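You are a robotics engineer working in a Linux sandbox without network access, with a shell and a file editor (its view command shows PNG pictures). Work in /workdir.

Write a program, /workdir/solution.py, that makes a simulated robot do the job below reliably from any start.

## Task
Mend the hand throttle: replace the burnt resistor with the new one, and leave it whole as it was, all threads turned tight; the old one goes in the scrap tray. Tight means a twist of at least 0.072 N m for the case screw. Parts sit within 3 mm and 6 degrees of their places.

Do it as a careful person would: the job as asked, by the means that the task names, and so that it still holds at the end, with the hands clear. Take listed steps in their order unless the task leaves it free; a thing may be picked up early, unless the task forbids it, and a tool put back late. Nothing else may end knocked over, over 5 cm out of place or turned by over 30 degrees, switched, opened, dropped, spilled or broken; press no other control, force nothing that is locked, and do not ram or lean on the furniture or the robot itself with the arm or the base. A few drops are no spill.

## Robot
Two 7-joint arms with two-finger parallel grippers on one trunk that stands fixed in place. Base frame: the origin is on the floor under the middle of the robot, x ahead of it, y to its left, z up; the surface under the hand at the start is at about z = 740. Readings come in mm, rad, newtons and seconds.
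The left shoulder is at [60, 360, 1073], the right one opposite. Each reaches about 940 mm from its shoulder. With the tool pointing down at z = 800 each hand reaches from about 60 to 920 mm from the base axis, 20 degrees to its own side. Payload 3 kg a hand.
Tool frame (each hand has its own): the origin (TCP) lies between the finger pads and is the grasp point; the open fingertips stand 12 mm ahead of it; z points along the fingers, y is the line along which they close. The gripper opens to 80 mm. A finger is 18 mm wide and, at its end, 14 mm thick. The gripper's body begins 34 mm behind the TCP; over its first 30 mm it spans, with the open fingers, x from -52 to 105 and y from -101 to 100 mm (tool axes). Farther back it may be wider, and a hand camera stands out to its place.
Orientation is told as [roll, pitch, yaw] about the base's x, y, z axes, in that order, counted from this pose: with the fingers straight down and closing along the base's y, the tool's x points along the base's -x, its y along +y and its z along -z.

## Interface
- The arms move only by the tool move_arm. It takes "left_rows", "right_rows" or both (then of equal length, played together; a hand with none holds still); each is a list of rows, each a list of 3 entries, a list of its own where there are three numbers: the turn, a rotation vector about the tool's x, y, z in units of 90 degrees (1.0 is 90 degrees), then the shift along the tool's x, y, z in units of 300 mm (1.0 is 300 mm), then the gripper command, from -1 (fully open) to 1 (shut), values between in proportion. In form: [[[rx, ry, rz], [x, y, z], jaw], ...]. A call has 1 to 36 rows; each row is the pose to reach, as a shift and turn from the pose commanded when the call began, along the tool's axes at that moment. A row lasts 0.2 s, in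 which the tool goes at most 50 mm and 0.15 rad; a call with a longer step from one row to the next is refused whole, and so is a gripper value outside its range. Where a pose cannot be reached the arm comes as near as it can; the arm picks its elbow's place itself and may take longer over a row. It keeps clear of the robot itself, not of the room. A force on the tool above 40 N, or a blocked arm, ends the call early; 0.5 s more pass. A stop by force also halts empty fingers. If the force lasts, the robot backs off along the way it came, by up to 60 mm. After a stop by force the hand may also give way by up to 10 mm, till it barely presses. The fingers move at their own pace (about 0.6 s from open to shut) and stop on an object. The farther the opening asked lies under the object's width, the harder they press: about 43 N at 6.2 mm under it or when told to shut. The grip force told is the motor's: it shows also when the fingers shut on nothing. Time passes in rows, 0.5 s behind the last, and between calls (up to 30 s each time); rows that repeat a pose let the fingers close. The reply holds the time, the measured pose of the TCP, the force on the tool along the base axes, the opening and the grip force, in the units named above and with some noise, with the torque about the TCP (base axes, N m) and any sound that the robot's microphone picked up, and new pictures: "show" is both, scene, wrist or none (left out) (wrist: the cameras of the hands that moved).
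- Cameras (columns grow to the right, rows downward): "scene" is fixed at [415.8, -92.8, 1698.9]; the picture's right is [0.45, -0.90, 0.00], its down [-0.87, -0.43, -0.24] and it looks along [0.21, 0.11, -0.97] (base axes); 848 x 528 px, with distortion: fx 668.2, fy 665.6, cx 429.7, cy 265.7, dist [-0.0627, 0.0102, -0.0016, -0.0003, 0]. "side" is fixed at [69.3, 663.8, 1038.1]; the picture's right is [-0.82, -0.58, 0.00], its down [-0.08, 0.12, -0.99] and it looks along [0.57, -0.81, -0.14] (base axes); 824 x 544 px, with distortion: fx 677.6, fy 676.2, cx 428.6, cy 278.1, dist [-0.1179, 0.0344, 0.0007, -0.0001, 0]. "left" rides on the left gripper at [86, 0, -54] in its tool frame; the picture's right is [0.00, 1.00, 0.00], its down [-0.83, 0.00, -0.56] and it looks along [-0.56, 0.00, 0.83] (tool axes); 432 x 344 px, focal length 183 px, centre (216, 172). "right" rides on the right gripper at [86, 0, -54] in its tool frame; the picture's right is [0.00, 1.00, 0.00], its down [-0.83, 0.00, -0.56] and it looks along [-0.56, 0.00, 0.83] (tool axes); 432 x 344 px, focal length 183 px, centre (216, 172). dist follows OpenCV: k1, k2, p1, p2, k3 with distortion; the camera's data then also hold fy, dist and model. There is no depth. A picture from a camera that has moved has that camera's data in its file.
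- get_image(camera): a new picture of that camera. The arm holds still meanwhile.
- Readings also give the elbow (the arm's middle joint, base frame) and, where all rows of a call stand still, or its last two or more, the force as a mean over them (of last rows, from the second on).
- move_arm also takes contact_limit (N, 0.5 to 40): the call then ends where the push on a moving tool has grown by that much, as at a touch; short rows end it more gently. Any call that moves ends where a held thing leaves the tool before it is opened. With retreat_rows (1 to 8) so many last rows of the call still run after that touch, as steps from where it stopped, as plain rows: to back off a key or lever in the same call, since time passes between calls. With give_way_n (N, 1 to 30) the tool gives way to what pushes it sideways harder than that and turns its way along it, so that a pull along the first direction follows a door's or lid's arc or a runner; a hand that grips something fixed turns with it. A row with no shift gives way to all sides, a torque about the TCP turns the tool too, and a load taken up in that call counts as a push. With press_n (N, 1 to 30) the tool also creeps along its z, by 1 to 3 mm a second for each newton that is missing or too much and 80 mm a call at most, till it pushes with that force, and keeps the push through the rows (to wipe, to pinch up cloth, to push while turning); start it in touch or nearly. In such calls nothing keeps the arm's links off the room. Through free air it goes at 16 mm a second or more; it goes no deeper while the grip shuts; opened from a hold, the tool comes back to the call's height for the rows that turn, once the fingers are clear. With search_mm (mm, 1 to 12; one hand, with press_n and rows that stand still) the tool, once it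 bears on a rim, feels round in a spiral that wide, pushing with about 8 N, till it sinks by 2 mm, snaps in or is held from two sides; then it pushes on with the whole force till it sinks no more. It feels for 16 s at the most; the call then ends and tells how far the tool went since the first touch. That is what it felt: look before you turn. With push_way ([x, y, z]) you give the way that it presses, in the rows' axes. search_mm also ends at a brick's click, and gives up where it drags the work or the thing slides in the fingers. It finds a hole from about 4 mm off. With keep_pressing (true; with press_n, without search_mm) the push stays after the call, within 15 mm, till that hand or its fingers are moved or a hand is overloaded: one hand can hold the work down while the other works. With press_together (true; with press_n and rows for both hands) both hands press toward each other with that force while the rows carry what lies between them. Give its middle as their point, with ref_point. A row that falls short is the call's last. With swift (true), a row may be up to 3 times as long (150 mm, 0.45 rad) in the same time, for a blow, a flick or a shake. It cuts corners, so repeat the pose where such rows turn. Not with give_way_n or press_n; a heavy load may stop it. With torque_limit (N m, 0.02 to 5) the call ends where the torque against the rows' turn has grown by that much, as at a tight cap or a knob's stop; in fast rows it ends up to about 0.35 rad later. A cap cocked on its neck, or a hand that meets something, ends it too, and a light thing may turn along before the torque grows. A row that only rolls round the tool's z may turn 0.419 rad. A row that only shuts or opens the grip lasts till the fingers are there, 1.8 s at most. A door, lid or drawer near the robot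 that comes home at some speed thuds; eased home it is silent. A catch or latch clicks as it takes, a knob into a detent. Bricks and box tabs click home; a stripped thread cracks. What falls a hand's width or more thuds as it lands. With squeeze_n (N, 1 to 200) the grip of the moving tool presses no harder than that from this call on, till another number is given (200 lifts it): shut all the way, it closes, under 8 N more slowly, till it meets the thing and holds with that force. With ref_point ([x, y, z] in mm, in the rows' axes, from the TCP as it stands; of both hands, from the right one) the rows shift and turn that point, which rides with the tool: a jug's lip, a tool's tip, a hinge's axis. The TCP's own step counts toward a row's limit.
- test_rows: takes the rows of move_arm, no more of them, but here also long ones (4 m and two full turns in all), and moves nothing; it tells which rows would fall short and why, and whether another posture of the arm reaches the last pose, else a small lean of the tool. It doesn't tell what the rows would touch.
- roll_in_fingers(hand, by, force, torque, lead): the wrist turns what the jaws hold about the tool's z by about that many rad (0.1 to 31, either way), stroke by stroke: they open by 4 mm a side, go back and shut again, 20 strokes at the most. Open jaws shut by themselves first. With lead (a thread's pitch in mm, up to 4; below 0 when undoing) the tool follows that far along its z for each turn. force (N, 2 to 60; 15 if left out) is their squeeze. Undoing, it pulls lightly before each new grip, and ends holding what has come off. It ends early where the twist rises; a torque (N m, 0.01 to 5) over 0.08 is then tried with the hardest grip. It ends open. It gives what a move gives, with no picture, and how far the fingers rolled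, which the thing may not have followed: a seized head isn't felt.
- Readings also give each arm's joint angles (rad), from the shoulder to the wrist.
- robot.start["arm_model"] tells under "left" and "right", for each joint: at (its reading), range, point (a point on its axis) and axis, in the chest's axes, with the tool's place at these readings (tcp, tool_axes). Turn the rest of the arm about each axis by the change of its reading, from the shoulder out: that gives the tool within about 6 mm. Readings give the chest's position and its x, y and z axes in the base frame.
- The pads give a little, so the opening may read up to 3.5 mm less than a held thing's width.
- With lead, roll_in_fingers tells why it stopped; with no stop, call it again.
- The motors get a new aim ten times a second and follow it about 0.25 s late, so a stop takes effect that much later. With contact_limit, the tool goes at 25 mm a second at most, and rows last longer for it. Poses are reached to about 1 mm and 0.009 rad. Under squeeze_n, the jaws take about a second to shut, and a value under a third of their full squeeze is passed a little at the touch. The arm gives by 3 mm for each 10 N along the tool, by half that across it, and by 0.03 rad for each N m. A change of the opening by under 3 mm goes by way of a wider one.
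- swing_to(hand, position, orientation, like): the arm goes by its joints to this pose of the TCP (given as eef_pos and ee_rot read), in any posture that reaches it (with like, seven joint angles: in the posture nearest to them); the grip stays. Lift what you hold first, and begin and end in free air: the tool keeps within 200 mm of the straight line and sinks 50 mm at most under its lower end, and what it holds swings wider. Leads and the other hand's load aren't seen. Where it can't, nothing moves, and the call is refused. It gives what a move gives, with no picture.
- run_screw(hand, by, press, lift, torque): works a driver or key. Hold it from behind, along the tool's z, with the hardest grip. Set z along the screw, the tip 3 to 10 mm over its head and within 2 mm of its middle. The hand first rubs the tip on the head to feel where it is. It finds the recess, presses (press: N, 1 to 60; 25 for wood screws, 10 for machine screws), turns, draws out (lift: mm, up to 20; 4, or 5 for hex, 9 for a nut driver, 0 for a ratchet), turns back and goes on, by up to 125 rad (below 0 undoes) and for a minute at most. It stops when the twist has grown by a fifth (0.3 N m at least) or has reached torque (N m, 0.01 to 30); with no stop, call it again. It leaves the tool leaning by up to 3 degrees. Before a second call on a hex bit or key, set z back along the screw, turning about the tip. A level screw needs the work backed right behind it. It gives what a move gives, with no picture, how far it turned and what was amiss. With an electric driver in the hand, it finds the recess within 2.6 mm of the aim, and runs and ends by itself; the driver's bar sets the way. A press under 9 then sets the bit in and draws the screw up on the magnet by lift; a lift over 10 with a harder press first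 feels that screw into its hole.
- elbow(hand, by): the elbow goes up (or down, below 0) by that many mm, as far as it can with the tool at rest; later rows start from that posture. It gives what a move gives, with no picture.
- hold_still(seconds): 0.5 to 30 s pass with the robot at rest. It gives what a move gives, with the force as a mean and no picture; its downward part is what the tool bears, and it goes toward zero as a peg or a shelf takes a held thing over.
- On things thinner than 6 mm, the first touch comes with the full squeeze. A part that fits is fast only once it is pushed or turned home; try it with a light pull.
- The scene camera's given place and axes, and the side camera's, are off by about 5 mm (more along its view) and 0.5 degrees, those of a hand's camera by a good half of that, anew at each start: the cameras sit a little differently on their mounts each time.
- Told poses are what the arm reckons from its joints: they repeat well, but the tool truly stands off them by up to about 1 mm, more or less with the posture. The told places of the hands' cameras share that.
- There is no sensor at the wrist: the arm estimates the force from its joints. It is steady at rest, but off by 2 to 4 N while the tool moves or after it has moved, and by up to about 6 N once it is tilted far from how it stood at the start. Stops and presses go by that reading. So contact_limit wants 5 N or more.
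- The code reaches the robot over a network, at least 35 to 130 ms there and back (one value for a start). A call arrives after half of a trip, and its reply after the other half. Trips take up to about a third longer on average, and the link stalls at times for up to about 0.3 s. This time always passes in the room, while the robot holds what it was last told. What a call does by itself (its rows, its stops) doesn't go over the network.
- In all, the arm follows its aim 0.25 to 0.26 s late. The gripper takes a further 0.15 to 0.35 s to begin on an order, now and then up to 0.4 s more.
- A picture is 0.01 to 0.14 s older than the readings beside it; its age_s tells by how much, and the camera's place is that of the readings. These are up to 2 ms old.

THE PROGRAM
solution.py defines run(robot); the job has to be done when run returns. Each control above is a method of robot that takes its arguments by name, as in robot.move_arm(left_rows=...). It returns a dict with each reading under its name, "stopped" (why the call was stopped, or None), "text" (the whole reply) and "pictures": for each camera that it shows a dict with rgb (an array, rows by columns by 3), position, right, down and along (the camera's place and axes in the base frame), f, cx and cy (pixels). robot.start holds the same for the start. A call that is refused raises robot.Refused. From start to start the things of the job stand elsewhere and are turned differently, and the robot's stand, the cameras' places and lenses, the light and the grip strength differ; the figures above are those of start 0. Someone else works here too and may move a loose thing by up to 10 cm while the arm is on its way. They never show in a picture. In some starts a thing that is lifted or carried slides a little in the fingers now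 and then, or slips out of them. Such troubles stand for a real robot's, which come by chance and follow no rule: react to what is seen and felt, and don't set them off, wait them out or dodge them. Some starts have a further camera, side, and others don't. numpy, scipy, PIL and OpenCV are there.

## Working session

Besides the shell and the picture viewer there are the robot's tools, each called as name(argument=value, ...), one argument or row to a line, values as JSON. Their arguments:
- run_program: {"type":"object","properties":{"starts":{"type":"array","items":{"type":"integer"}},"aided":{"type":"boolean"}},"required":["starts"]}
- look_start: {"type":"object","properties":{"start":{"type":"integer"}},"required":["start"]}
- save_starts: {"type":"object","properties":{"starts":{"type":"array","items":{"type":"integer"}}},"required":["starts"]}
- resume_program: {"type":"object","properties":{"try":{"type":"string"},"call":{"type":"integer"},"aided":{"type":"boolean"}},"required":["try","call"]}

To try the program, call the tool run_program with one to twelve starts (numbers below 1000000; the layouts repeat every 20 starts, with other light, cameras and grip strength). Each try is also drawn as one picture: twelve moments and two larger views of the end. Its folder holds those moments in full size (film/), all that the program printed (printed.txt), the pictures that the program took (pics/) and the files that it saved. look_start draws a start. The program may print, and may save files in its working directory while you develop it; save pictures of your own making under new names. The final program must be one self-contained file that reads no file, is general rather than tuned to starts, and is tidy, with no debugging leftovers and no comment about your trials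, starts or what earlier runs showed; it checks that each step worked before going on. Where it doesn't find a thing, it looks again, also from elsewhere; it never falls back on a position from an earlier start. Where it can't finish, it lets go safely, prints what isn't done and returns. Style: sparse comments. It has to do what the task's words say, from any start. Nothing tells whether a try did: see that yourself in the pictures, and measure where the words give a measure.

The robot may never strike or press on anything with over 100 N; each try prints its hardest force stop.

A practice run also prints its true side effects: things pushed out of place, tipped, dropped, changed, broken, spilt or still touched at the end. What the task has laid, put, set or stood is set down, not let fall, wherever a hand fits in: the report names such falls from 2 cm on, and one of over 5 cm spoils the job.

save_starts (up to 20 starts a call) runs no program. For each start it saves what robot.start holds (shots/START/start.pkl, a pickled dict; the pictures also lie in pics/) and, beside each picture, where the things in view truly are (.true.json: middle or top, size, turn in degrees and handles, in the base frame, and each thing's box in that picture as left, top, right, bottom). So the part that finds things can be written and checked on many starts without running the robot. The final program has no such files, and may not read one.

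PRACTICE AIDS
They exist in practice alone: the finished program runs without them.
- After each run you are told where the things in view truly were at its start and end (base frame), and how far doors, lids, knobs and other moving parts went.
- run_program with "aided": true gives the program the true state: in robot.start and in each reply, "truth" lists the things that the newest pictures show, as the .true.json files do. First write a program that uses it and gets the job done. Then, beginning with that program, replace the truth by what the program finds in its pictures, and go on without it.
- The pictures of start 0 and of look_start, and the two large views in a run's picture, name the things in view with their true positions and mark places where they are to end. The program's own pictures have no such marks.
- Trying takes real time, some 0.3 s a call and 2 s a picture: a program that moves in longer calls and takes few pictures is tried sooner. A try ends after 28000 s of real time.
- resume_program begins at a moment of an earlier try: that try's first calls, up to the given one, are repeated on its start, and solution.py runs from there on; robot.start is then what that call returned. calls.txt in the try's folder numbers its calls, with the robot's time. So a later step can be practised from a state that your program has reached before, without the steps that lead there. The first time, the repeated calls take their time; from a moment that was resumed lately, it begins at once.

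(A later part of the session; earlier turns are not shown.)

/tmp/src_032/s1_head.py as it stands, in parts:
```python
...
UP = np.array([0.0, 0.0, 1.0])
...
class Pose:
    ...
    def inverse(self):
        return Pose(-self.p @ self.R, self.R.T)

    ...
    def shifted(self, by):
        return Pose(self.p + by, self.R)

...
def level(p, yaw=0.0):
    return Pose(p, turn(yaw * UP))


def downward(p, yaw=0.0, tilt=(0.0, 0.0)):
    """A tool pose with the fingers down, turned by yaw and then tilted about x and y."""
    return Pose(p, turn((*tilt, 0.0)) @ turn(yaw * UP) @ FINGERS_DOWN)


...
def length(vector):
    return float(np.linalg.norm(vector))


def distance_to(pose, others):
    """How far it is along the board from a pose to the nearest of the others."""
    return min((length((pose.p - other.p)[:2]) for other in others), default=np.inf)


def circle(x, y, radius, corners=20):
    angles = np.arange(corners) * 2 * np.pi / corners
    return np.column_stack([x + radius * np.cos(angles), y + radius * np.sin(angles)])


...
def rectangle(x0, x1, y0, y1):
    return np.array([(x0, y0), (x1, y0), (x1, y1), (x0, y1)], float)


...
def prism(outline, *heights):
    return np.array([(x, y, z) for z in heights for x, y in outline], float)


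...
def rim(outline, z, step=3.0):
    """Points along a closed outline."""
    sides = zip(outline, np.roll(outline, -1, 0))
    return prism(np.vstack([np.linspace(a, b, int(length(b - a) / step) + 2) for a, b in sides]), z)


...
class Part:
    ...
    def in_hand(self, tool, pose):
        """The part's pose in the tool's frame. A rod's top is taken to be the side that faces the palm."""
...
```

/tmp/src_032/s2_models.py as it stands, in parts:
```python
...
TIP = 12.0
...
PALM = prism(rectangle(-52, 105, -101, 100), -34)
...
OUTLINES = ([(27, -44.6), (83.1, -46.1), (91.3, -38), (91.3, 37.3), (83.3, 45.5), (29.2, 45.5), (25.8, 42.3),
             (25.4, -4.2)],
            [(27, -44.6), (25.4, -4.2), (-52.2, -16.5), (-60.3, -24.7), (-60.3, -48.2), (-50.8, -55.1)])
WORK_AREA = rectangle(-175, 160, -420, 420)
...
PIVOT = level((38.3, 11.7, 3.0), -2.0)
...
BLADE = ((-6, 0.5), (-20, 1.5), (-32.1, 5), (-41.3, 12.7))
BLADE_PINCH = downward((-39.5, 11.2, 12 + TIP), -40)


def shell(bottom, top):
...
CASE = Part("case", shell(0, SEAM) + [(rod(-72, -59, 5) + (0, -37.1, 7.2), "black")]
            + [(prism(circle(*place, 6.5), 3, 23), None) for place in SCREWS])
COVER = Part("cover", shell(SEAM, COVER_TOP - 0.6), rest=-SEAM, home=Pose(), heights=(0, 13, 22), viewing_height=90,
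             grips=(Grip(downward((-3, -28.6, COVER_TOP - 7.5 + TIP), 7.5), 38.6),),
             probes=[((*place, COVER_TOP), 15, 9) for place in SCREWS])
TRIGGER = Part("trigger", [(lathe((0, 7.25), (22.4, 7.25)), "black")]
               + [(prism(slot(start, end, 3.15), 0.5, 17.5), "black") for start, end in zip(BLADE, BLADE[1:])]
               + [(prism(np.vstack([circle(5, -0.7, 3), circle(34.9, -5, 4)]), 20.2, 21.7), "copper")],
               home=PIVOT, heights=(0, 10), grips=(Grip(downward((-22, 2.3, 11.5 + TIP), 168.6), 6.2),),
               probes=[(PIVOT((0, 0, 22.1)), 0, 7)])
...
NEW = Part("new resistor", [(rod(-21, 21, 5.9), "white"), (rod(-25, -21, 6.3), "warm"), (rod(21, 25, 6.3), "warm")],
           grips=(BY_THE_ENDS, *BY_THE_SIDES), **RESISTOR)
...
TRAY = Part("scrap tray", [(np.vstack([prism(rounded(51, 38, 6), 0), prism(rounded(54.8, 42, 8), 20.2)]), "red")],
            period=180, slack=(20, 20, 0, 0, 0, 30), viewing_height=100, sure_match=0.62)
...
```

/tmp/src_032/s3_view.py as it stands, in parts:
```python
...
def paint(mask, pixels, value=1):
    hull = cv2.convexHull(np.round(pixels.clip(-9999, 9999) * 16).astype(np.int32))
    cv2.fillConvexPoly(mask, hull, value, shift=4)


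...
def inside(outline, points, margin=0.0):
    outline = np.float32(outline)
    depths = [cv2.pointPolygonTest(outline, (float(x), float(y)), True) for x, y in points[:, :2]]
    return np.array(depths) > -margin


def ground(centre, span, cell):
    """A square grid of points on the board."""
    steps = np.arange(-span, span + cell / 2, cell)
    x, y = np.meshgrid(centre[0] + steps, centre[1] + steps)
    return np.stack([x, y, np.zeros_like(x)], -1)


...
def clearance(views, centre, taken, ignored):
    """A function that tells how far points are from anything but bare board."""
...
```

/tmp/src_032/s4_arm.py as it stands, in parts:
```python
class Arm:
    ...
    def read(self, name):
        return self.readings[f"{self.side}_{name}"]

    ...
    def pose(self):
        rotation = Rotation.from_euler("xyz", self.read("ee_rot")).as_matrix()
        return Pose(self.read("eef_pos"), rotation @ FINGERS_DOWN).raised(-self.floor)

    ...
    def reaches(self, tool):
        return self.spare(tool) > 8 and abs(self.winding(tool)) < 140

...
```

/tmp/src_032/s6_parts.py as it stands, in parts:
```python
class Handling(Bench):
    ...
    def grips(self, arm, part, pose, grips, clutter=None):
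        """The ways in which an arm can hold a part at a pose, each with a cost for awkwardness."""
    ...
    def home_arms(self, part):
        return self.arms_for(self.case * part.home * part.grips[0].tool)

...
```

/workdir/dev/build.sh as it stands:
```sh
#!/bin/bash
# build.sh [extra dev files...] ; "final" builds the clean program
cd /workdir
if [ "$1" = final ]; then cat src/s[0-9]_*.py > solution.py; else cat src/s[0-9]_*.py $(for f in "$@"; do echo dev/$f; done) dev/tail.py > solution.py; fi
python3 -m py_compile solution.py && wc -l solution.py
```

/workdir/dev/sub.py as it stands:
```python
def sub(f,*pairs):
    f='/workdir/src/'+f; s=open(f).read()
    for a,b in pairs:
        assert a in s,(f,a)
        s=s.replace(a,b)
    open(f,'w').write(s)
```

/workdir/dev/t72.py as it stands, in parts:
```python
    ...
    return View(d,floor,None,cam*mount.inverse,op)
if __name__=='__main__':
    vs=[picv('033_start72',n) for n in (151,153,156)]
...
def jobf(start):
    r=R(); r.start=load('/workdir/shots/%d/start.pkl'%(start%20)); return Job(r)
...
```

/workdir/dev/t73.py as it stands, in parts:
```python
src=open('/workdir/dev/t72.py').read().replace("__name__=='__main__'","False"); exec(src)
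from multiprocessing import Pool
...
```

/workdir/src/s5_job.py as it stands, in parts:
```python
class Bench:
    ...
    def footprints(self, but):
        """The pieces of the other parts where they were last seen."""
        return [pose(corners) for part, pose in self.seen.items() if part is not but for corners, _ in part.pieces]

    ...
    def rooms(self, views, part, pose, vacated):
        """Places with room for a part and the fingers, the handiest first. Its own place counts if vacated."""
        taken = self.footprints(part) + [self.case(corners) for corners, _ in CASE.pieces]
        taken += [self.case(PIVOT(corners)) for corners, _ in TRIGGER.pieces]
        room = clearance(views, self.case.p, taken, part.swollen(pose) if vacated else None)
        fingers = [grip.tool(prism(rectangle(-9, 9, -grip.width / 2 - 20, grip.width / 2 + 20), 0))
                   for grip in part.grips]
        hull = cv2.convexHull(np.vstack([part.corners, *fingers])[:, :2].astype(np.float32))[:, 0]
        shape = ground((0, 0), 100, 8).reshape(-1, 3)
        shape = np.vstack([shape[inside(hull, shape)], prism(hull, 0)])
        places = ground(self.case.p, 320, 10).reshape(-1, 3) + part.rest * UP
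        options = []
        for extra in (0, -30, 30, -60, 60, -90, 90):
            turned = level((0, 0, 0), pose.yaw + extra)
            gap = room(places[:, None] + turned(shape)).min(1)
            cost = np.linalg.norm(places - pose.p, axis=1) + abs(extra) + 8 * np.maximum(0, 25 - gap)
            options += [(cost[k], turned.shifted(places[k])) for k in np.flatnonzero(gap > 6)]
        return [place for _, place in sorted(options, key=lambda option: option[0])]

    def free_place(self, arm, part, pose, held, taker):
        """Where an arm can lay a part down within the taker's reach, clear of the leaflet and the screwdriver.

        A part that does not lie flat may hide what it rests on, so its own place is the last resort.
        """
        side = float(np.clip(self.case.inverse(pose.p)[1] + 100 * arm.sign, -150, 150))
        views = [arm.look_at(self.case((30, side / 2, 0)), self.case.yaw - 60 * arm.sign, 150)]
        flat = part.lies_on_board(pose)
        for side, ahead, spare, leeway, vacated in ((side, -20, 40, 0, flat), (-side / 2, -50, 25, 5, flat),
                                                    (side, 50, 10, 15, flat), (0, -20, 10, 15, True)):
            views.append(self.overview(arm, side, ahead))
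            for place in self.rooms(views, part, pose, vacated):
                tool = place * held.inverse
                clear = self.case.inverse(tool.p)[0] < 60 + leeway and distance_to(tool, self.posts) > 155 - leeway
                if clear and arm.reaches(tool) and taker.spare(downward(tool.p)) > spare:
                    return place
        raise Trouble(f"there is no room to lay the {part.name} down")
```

```bash
cd /workdir; cat > dev/t74.py <<'E'
src=open('/workdir/dev/t72.py').read().replace("__name__=='__main__'","False"); exec(src)
rng=np.random.default_rng(int(sys.argv[1]))
FIX=[rectangle(-106,-72,110,192),rectangle(-3,50,273,325),rectangle(-47,-39,-146,-118),rectangle(58,96,-186,-170),rectangle(58,96,-142,-126)]
THR=[np.array(o)+0 for o in OUTLINES]+[circle(*p,6) for p in ((21,37),(-17,-5),(57,52),(98,30),(98,-20),(57,-52),(-25,-58))]
j=jobf(0); extra=[]
def bare_board(views,points,taken,ignored=None):
    bare=np.zeros(points.shape[:2],np.uint8); cell=length(points[0,1]-points[0,0]); o=points[0,0]
    paint(bare,(j.case(prism(rectangle(-150,155,-420,420),0))-o)[:,:2]/cell,1)
    for patch in [j.case(prism(f,0)) for f in FIX+THR]+extra+taken: paint(bare,(patch-o)[:,:2]/cell,0)
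    return bare
cases=[(440,75),(540,75),(590,25),(590,75),(640,25),(640,75),(690,25),(690,75),(690,-25),(740,-25),(740,25),(740,75)]
bad=[];N=0;stage=[0]*3
for it in range(int(sys.argv[2])):
    c=cases[rng.integers(len(cases))]; j.case=level((*c,0)); j.posts[:]=[j.case*level((19,296,74))]
    tray=level((rng.uniform(-40,80),rng.uniform(-300,-160),0),rng.uniform(0,180)) if rng.random()<.5 else level((-10,-285,0),90)
    while True:
        r=level((rng.uniform(-130,130),rng.uniform(-220,220),6.4),rng.uniform(0,180))
        if not any(inside(cv2.convexHull(np.float32(f))[:,0],r(NEW.corners),2).any() for f in FIX+THR+[tray(TRAY.corners)[:,:2]]): break
    extra[:]=[j.case(r(prism(rectangle(-28,28,-9,9),0))),j.case(tray(TRAY.corners*1.1))]
    arms=j.home_arms(COVER); arm=arms[0]; N+=1
    held=COVER.in_hand(j.case*COVER.grips[0].tool,j.case); places=j.rooms([],COVER,j.case,False); ok=None
    for k,(spare,leeway) in enumerate(((40,0),(25,5),(10,15))):
        for place in places:
            tool=place*held.inverse
            if j.case.inverse(tool.p)[0]<60+leeway and distance_to(tool,j.posts)>155-leeway and arm.reaches(tool) and arm.spare(downward(tool.p))>spare: ok=place;break
        if ok: stage[k]+=1;break
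    if not ok: print('NONE',c,arm.side,len(arms),'res',r.p[:2].round(),round(r.yaw),'tray',tray.p[:2].round(),len(places),flush=True)
print(N,stage)
E
(python3 dev/t74.py 1 250 > /tmp/a1 & python3 dev/t74.py 2 250 > /tmp/a2; wait); cat /tmp/a1 /tmp/a2
```

```text
NONE (740, 75) left 1 res [ 22. 149.] 131 tray [  11. -207.] 92
NONE (740, 25) left 2 res [ 24. 147.] 172 tray [ -10. -285.] 47
250 [242, 3, 3]
NONE (640, 75) left 2 res [ 24. 117.] 73 tray [ -10. -285.] 84
NONE (740, -25) right 1 res [-35.  69.] 39 tray [  -4. -292.] 355
NONE (740, -25) right 1 res [ 28. 153.] 71 tray [ -10. -285.] 32
NONE (740, -25) right 1 res [52. 89.] 125 tray [ -24. -264.] 170
NONE (740, -25) right 1 res [-34.  92.] 123 tray [ -10. -285.] 342
NONE (740, 75) left 1 res [ 30. 132.] 173 tray [ -10. -285.] 69
NONE (590, 75) left 2 res [  9. 129.] 25 tray [ -10. -285.] 82
NONE (690, 75) left 2 res [  6. 134.] 178 tray [ -10. -285.] 94
NONE (440, 75) left 2 res [ 18. 119.] 66 tray [ -10. -285.] 81
250 [233, 2, 6]
```

```bash
cd /workdir; cat > dev/t75.py <<'E'
src=open('/workdir/dev/t74.py').read(); head,tail=src.split("bad=[]"); exec(head)
def rooms(part,pose,Lshape,extras):
    taken=[j.case(c) for c,_ in CASE.pieces]+[j.case(PIVOT(c)) for c,_ in TRIGGER.pieces]
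    room=clearance([],j.case.p,taken,None)
    fingers=[g.tool(prism(rectangle(-9,9,-g.width/2-20,g.width/2+20),0)) for g in part.grips]
    groups=[c for c,_ in part.pieces]+fingers if Lshape else [np.vstack([part.corners,*fingers])]
    grid=ground((0,0),100,8).reshape(-1,3); hulls=[cv2.convexHull(np.float32(g[:,:2]))[:,0] for g in groups]
    shape=np.vstack([np.vstack([grid[inside(h,grid)],rim(h,0,8)]) for h in hulls])
    places=ground(j.case.p,320,10).reshape(-1,3)+part.rest*UP; out=[]
    places=places[room(places)>0] if False else places
    for e in extras:
        t=level((0,0,0),pose.yaw+e); gap=room(places[:,None]+t(shape)).min(1)
        out+=[(e,t.shifted(places[k])) for k in np.flatnonzero(gap>6)]
    return out
cnt={}
for it in range(int(sys.argv[2])):
    c=cases[rng.integers(len(cases))]; j.case=level((*c,0)); j.posts[:]=[j.case*level((19,296,74))]
    tray=level((rng.uniform(-40,80),rng.uniform(-300,-160),0),rng.uniform(0,180)) if rng.random()<.5 else level((-10,-285,0),90)
    while True:
        r=level((rng.uniform(-50,70),rng.uniform(60,170),6.4),rng.uniform(0,180))
        if not any(inside(cv2.convexHull(np.float32(f))[:,0],r(NEW.corners),2).any() for f in FIX+THR+[tray(TRAY.corners)[:,:2]]): break
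    extra[:]=[j.case(r(prism(rectangle(-28,28,-9,9),0))),j.case(tray(TRAY.corners*1.1))]
    arms=j.home_arms(COVER); arm=arms[0]; held=COVER.in_hand(j.case*COVER.grips[0].tool,j.case)
    for L in (0,1):
        P=rooms(COVER,j.case,L,range(-135,136,15)); rec=[]
        for e,p in P:
            tool=p*held.inverse
            if j.case.inverse(tool.p)[0]<75 and arm.reaches(tool) and arm.spare(downward(tool.p))>10:
                rec.append((e,distance_to(tool,j.posts)>140,not inside(PALM[:,:2],np.array([tool.inverse(j.posts[0].p)]),35)[0]))
        for nm,f in (('base',lambda e:e%30==0 and abs(e)<=90),('15',lambda e:abs(e)<=90),('135',lambda e:True)):
            for ex in (1,2):
                ok=any(f(x[0]) and x[ex] for x in rec); cnt[(L,nm,ex)]=cnt.get((L,nm,ex),0)+(not ok)
                if (L,nm,ex)==(1,'135',2) and not ok: print('NONE',c,arm.side,r.p.round(),round(r.yaw),tray.p.round(),flush=True)
print(cnt)
E
(timeout 560 python3 dev/t75.py 1 100 > /tmp/a1 & timeout 560 python3 dev/t75.py 2 100 > /tmp/a2; wait); cat /tmp/a1 /tmp/a2
```

```text
{(0, 'base', 1): 16, (0, 'base', 2): 15, (0, '15', 1): 15, (0, '15', 2): 2, (0, '135', 1): 15, (0, '135', 2): 2, (1, 'base', 1): 4, (1, 'base', 2): 4, (1, '15', 1): 4, (1, '15', 2): 0, (1, '135', 1): 1, (1, '135', 2): 0}
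{(0, 'base', 1): 14, (0, 'base', 2): 13, (0, '15', 1): 14, (0, '15', 2): 3, (0, '135', 1): 14, (0, '135', 2): 3, (1, 'base', 1): 1, (1, 'base', 2): 2, (1, '15', 1): 1, (1, '15', 2): 0, (1, '135', 1): 0, (1, '135', 2): 0}
```

```bash
cd /workdir; cat > /tmp/ed.py <<'E'
exec(open('/workdir/dev/sub.py').read())
s=open('/workdir/src/s5_job.py').read()
a=s.index("        hull = cv2.convexHull(np.vstack([part.corners, *fingers])")
b=s.index("    def free_place(")
sub('s5_job.py',(s[a:b],'''        pieces = [corners for corners, _ in part.pieces] + fingers
        hulls = [cv2.convexHull(np.float32(corners[:, :2]))[:, 0] for corners in pieces]
        grid = ground((0, 0), 96, 8).reshape(-1, 3)
        shape = np.vstack([grid[inside(hull, grid)] for hull in hulls] + [rim(hull, 0, 8) for hull in hulls])
        shape = np.unique(np.round(shape / 2) * 2, axis=0)
        places = ground(self.case.p, 320, 10).reshape(-1, 3) + part.rest * UP
        places = places[inside(WORK_AREA, self.case.inverse(places))]
        turns = np.arange(-135, 136, 15)
        gaps = np.array([room(places[:, None] + level((0, 0, 0), pose.yaw + extra)(shape)).min(1) for extra in turns])
        costs = np.linalg.norm(places - pose.p, axis=1) + abs(turns)[:, None] + 8 * np.maximum(0, 25 - gaps)
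        for row, column in np.argwhere(gaps > 6)[np.argsort(costs[gaps > 6])]:
            yield level(places[column], pose.yaw + turns[row])

'''))
E
python3 /tmp/ed.py; sed -n '/def rooms/,$p' src/s5_job.py
sed -i 's/places=j.rooms(\[\],COVER,j.case,False)/places=list(j.rooms([],COVER,j.case,False))/' dev/t74.py
time python3 dev/t72.py
```

```text
    def rooms(self, views, part, pose, vacated):
        """Places with room for a part and the fingers, the handiest first. Its own place counts if vacated."""
        taken = self.footprints(part) + [self.case(corners) for corners, _ in CASE.pieces]
        taken += [self.case(PIVOT(corners)) for corners, _ in TRIGGER.pieces]
        room = clearance(views, self.case.p, taken, part.swollen(pose) if vacated else None)
        fingers = [grip.tool(prism(rectangle(-9, 9, -grip.width / 2 - 20, grip.width / 2 + 20), 0))
                   for grip in part.grips]
        pieces = [corners for corners, _ in part.pieces] + fingers
        hulls = [cv2.convexHull(np.float32(corners[:, :2]))[:, 0] for corners in pieces]
        grid = ground((0, 0), 96, 8).reshape(-1, 3)
        shape = np.vstack([grid[inside(hull, grid)] for hull in hulls] + [rim(hull, 0, 8) for hull in hulls])
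        shape = np.unique(np.round(shape / 2) * 2, axis=0)
        places = ground(self.case.p, 320, 10).reshape(-1, 3) + part.rest * UP
        places = places[inside(WORK_AREA, self.case.inverse(places))]
        turns = np.arange(-135, 136, 15)
        gaps = np.array([room(places[:, None] + level((0, 0, 0), pose.yaw + extra)(shape)).min(1) for extra in turns])
        costs = np.linalg.norm(places - pose.p, axis=1) + abs(turns)[:, None] + 8 * np.maximum(0, 25 - gaps)
        for row, column in np.argwhere(gaps > 6)[np.argsort(costs[gaps > 6])]:
            yield level(places[column], pose.yaw + turns[row])

    def free_place(self, arm, part, pose, held, taker):
        """Where an arm can lay a part down within the taker's reach, clear of the leaflet and the screwdriver.

        A part that does not lie flat may hide what it rests on, so its own place is the last resort.
        """
        side = float(np.clip(self.case.inverse(pose.p)[1] + 100 * arm.sign, -150, 150))
        views = [arm.look_at(self.case((30, side / 2, 0)), self.case.yaw - 60 * arm.sign, 150)]
        flat = part.lies_on_board(pose)
        for side, ahead, spare, leeway, vacated in ((side, -20, 40, 0, flat), (-side / 2, -50, 25, 5, flat),
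                                                    (side, 50, 10, 15, flat), (0, -20, 10, 15, True)):
            views.append(self.overview(arm, side, ahead))
            for place in self.rooms(views, part, pose, vacated):
                tool = place * held.inverse
                clear = self.case.inverse(tool.p)[0] < 60 + leeway and distance_to(tool, self.posts) > 155 - leeway
                if clear and arm.reaches(tool) and taker.spare(downward(tool.p)) > spare:
                    return place
        raise Trouble(f"there is no room to lay the {part.name} down")
[595.67  75.67   0.  ] y-0.6 lean0.0 0.484375
[607.41 355.65  74.  ] y0.0 lean0.0
[515.67 145.67 -13.  ] y14.4 lean0.0
[520.29 129.31 -12.5 ] y-2.1 lean12.2 0.5549597855227882
None
real	0m1.668s
user	0m1.669s
sys	0m0.160s
```

View /workdir/m0.png

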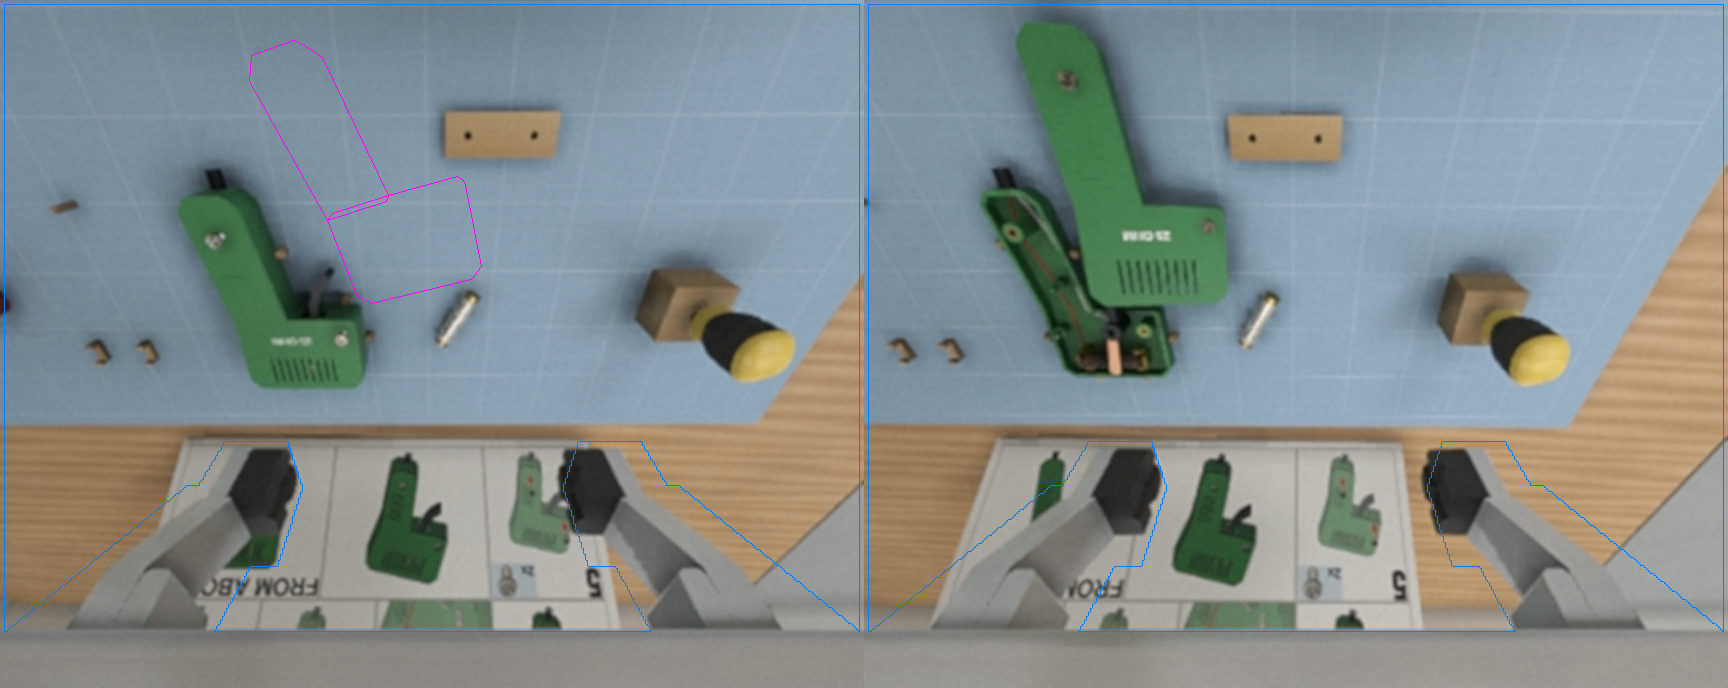

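```bash
cd /workdir; cat > /tmp/ed.py <<'E'
exec(open('/workdir/dev/sub.py').read())
sub('s5_job.py',('''        taken = self.footprints(part) + [self.case(corners) for corners, _ in CASE.pieces]
        taken += [self.case(PIVOT(corners)) for corners, _ in TRIGGER.pieces]
''','''        taken = self.footprints(part) + [self.case(BLADE_ROOM)] + [self.case(corners) for corners, _ in CASE.pieces]
'''))
sub('s2_models.py',('''BLADE_PINCH = downward((-39.5, 11.2, 12 + TIP), -40)
''','''BLADE_PINCH = downward((-39.5, 11.2, 12 + TIP), -40)
BLADE_ROOM = PIVOT(prism(circle(*BLADE_PINCH.p[:2], 25), 0))
'''))
E
python3 /tmp/ed.py; python3 dev/t72.py
sed 's/rng.uniform(-130,130),rng.uniform(-220,220)/rng.uniform(-50,70),rng.uniform(60,170)/' dev/t74.py > dev/t76.py
(timeout 560 python3 dev/t76.py 1 200 > /tmp/a1 & timeout 560 python3 dev/t76.py 2 200 > /tmp/a2; wait); cat /tmp/a1 /tmp/a2
```

```text
[595.67  75.67   0.  ] y-0.6 lean0.0 0.484375
[607.41 355.65  74.  ] y0.0 lean0.0
[555.67 225.67 -13.  ] y44.4 lean0.0
[520.29 129.31 -12.5 ] y-2.1 lean12.2 0.5549597855227882
None
NONE (690, 25) left 2 res [ 25. 115.] 7 tray [ -19. -232.] 437
200 [195, 0, 4]
200 [199, 0, 1]
```

View /workdir/m0.png

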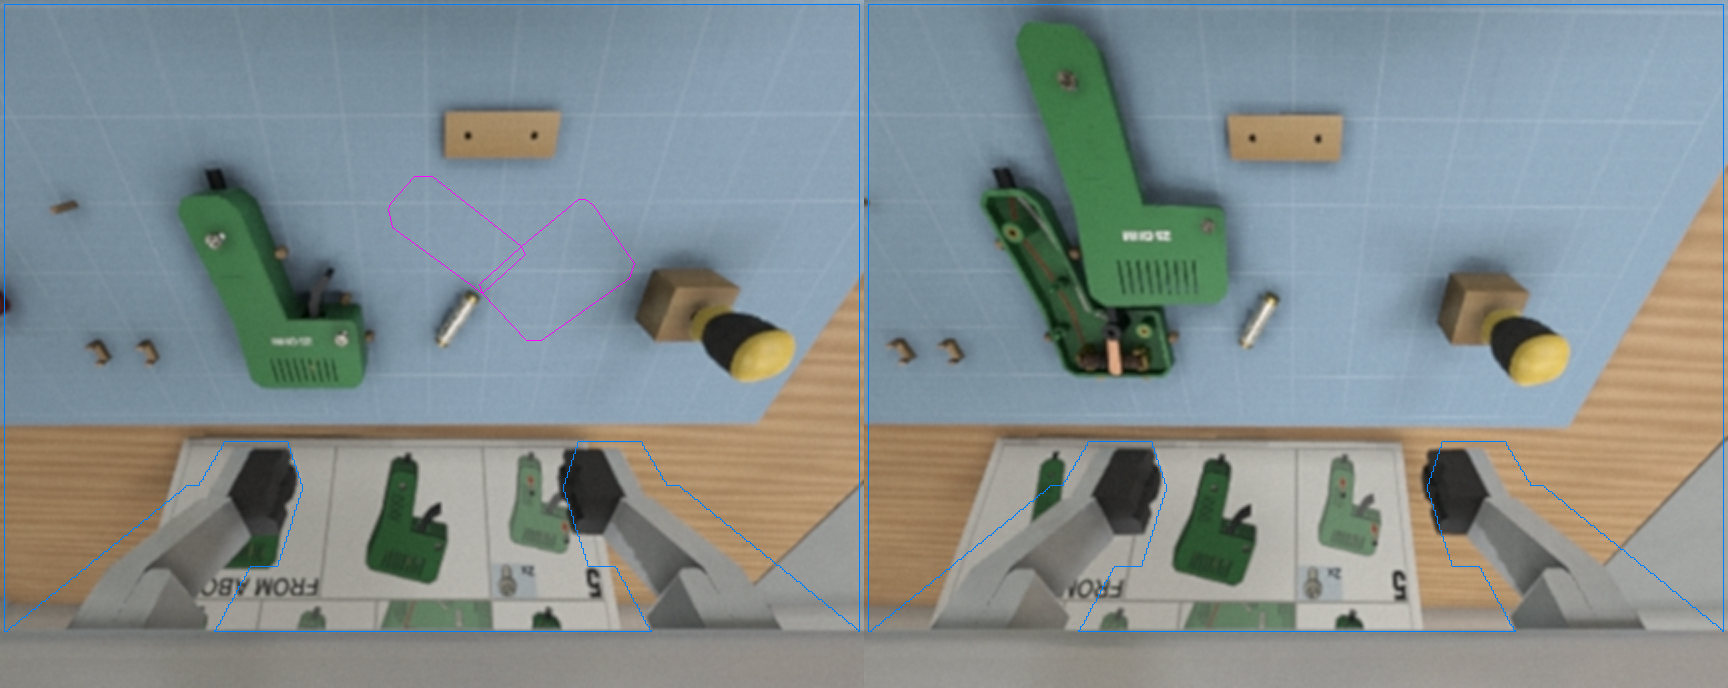

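```bash
cd /workdir; dev/build.sh final; wc -l solution.py; awk 'length>120' solution.py | wc -l; python3 -m pyflakes solution.py 2>&1 | head; diff /tmp/solution_032.py solution.py; cp solution.py /tmp/solution_034.py; cp -r src /tmp/src_034
```

```text
1476 solution.py
1476 solution.py
0
python3.13: No module named pyflakes
208a209
> BLADE_ROOM = PIVOT(prism(circle(*BLADE_PINCH.p[:2], 25), 0))
932,935c933,936
<     def rooms(self, views, part, pose):
<         """Places with room for a part and the fingers, the handiest first."""
<         taken = self.footprints(part) + [self.case(corners) for corners, _ in CASE.pieces]
<         room = clearance(views, self.case.p, taken, None if self.at_home(part, pose) else part.swollen(pose))
---
>     def rooms(self, views, part, pose, vacated):
>         """Places with room for a part and the fingers, the handiest first. Its own place counts if vacated."""
>         taken = self.footprints(part) + [self.case(BLADE_ROOM)] + [self.case(corners) for corners, _ in CASE.pieces]
>         room = clearance(views, self.case.p, taken, part.swollen(pose) if vacated else None)
938,940c939,943
<         hull = cv2.convexHull(np.vstack([part.corners, *fingers])[:, :2].astype(np.float32))[:, 0]
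<         shape = ground((0, 0), 100, 8).reshape(-1, 3)
<         shape = np.vstack([shape[inside(hull, shape)], prism(hull, 0)])
---
>         pieces = [corners for corners, _ in part.pieces] + fingers
>         hulls = [cv2.convexHull(np.float32(corners[:, :2]))[:, 0] for corners in pieces]
>         grid = ground((0, 0), 96, 8).reshape(-1, 3)
>         shape = np.vstack([grid[inside(hull, grid)] for hull in hulls] + [rim(hull, 0, 8) for hull in hulls])
>         shape = np.unique(np.round(shape / 2) * 2, axis=0)
942,948c945,950
<         options = []
<         for extra in (0, -30, 30, -60, 60, -90, 90):
<             turned = level((0, 0, 0), pose.yaw + extra)
<             gap = room(places[:, None] + turned(shape)).min(1)
<             cost = np.linalg.norm(places - pose.p, axis=1) + abs(extra) + 8 * np.maximum(0, 25 - gap)
<             options += [(cost[k], turned.shifted(places[k])) for k in np.flatnonzero(gap > 6)]
<         return [place for _, place in sorted(options, key=lambda option: option[0])]
---
>         places = places[inside(WORK_AREA, self.case.inverse(places))]
>         turns = np.arange(-135, 136, 15)
>         gaps = np.array([room(places[:, None] + level((0, 0, 0), pose.yaw + extra)(shape)).min(1) for extra in turns])
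>         costs = np.linalg.norm(places - pose.p, axis=1) + abs(turns)[:, None] + 8 * np.maximum(0, 25 - gaps)
>         for row, column in np.argwhere(gaps > 6)[np.argsort(costs[gaps > 6])]:
>             yield level(places[column], pose.yaw + turns[row])
951c953,956
<         """Where an arm can lay a part down within the taker's reach, clear of the leaflet and the screwdriver."""
---
>         """Where an arm can lay a part down within the taker's reach, clear of the leaflet and the screwdriver.
> 
>         A part that does not lie flat may hide what it rests on, so its own place is the last resort.
>         """
954c959,961
<         for side, ahead, spare, leeway in ((side, -20, 40, 0), (-side / 2, -50, 25, 5), (side, 50, 10, 15)):
---
>         flat = part.lies_on_board(pose)
>         for side, ahead, spare, leeway, vacated in ((side, -20, 40, 0, flat), (-side / 2, -50, 25, 5, flat),
>                                                     (side, 50, 10, 15, flat), (0, -20, 10, 15, True)):
956c963
<             for place in self.rooms(views, part, pose):
---
>             for place in self.rooms(views, part, pose, vacated):
```

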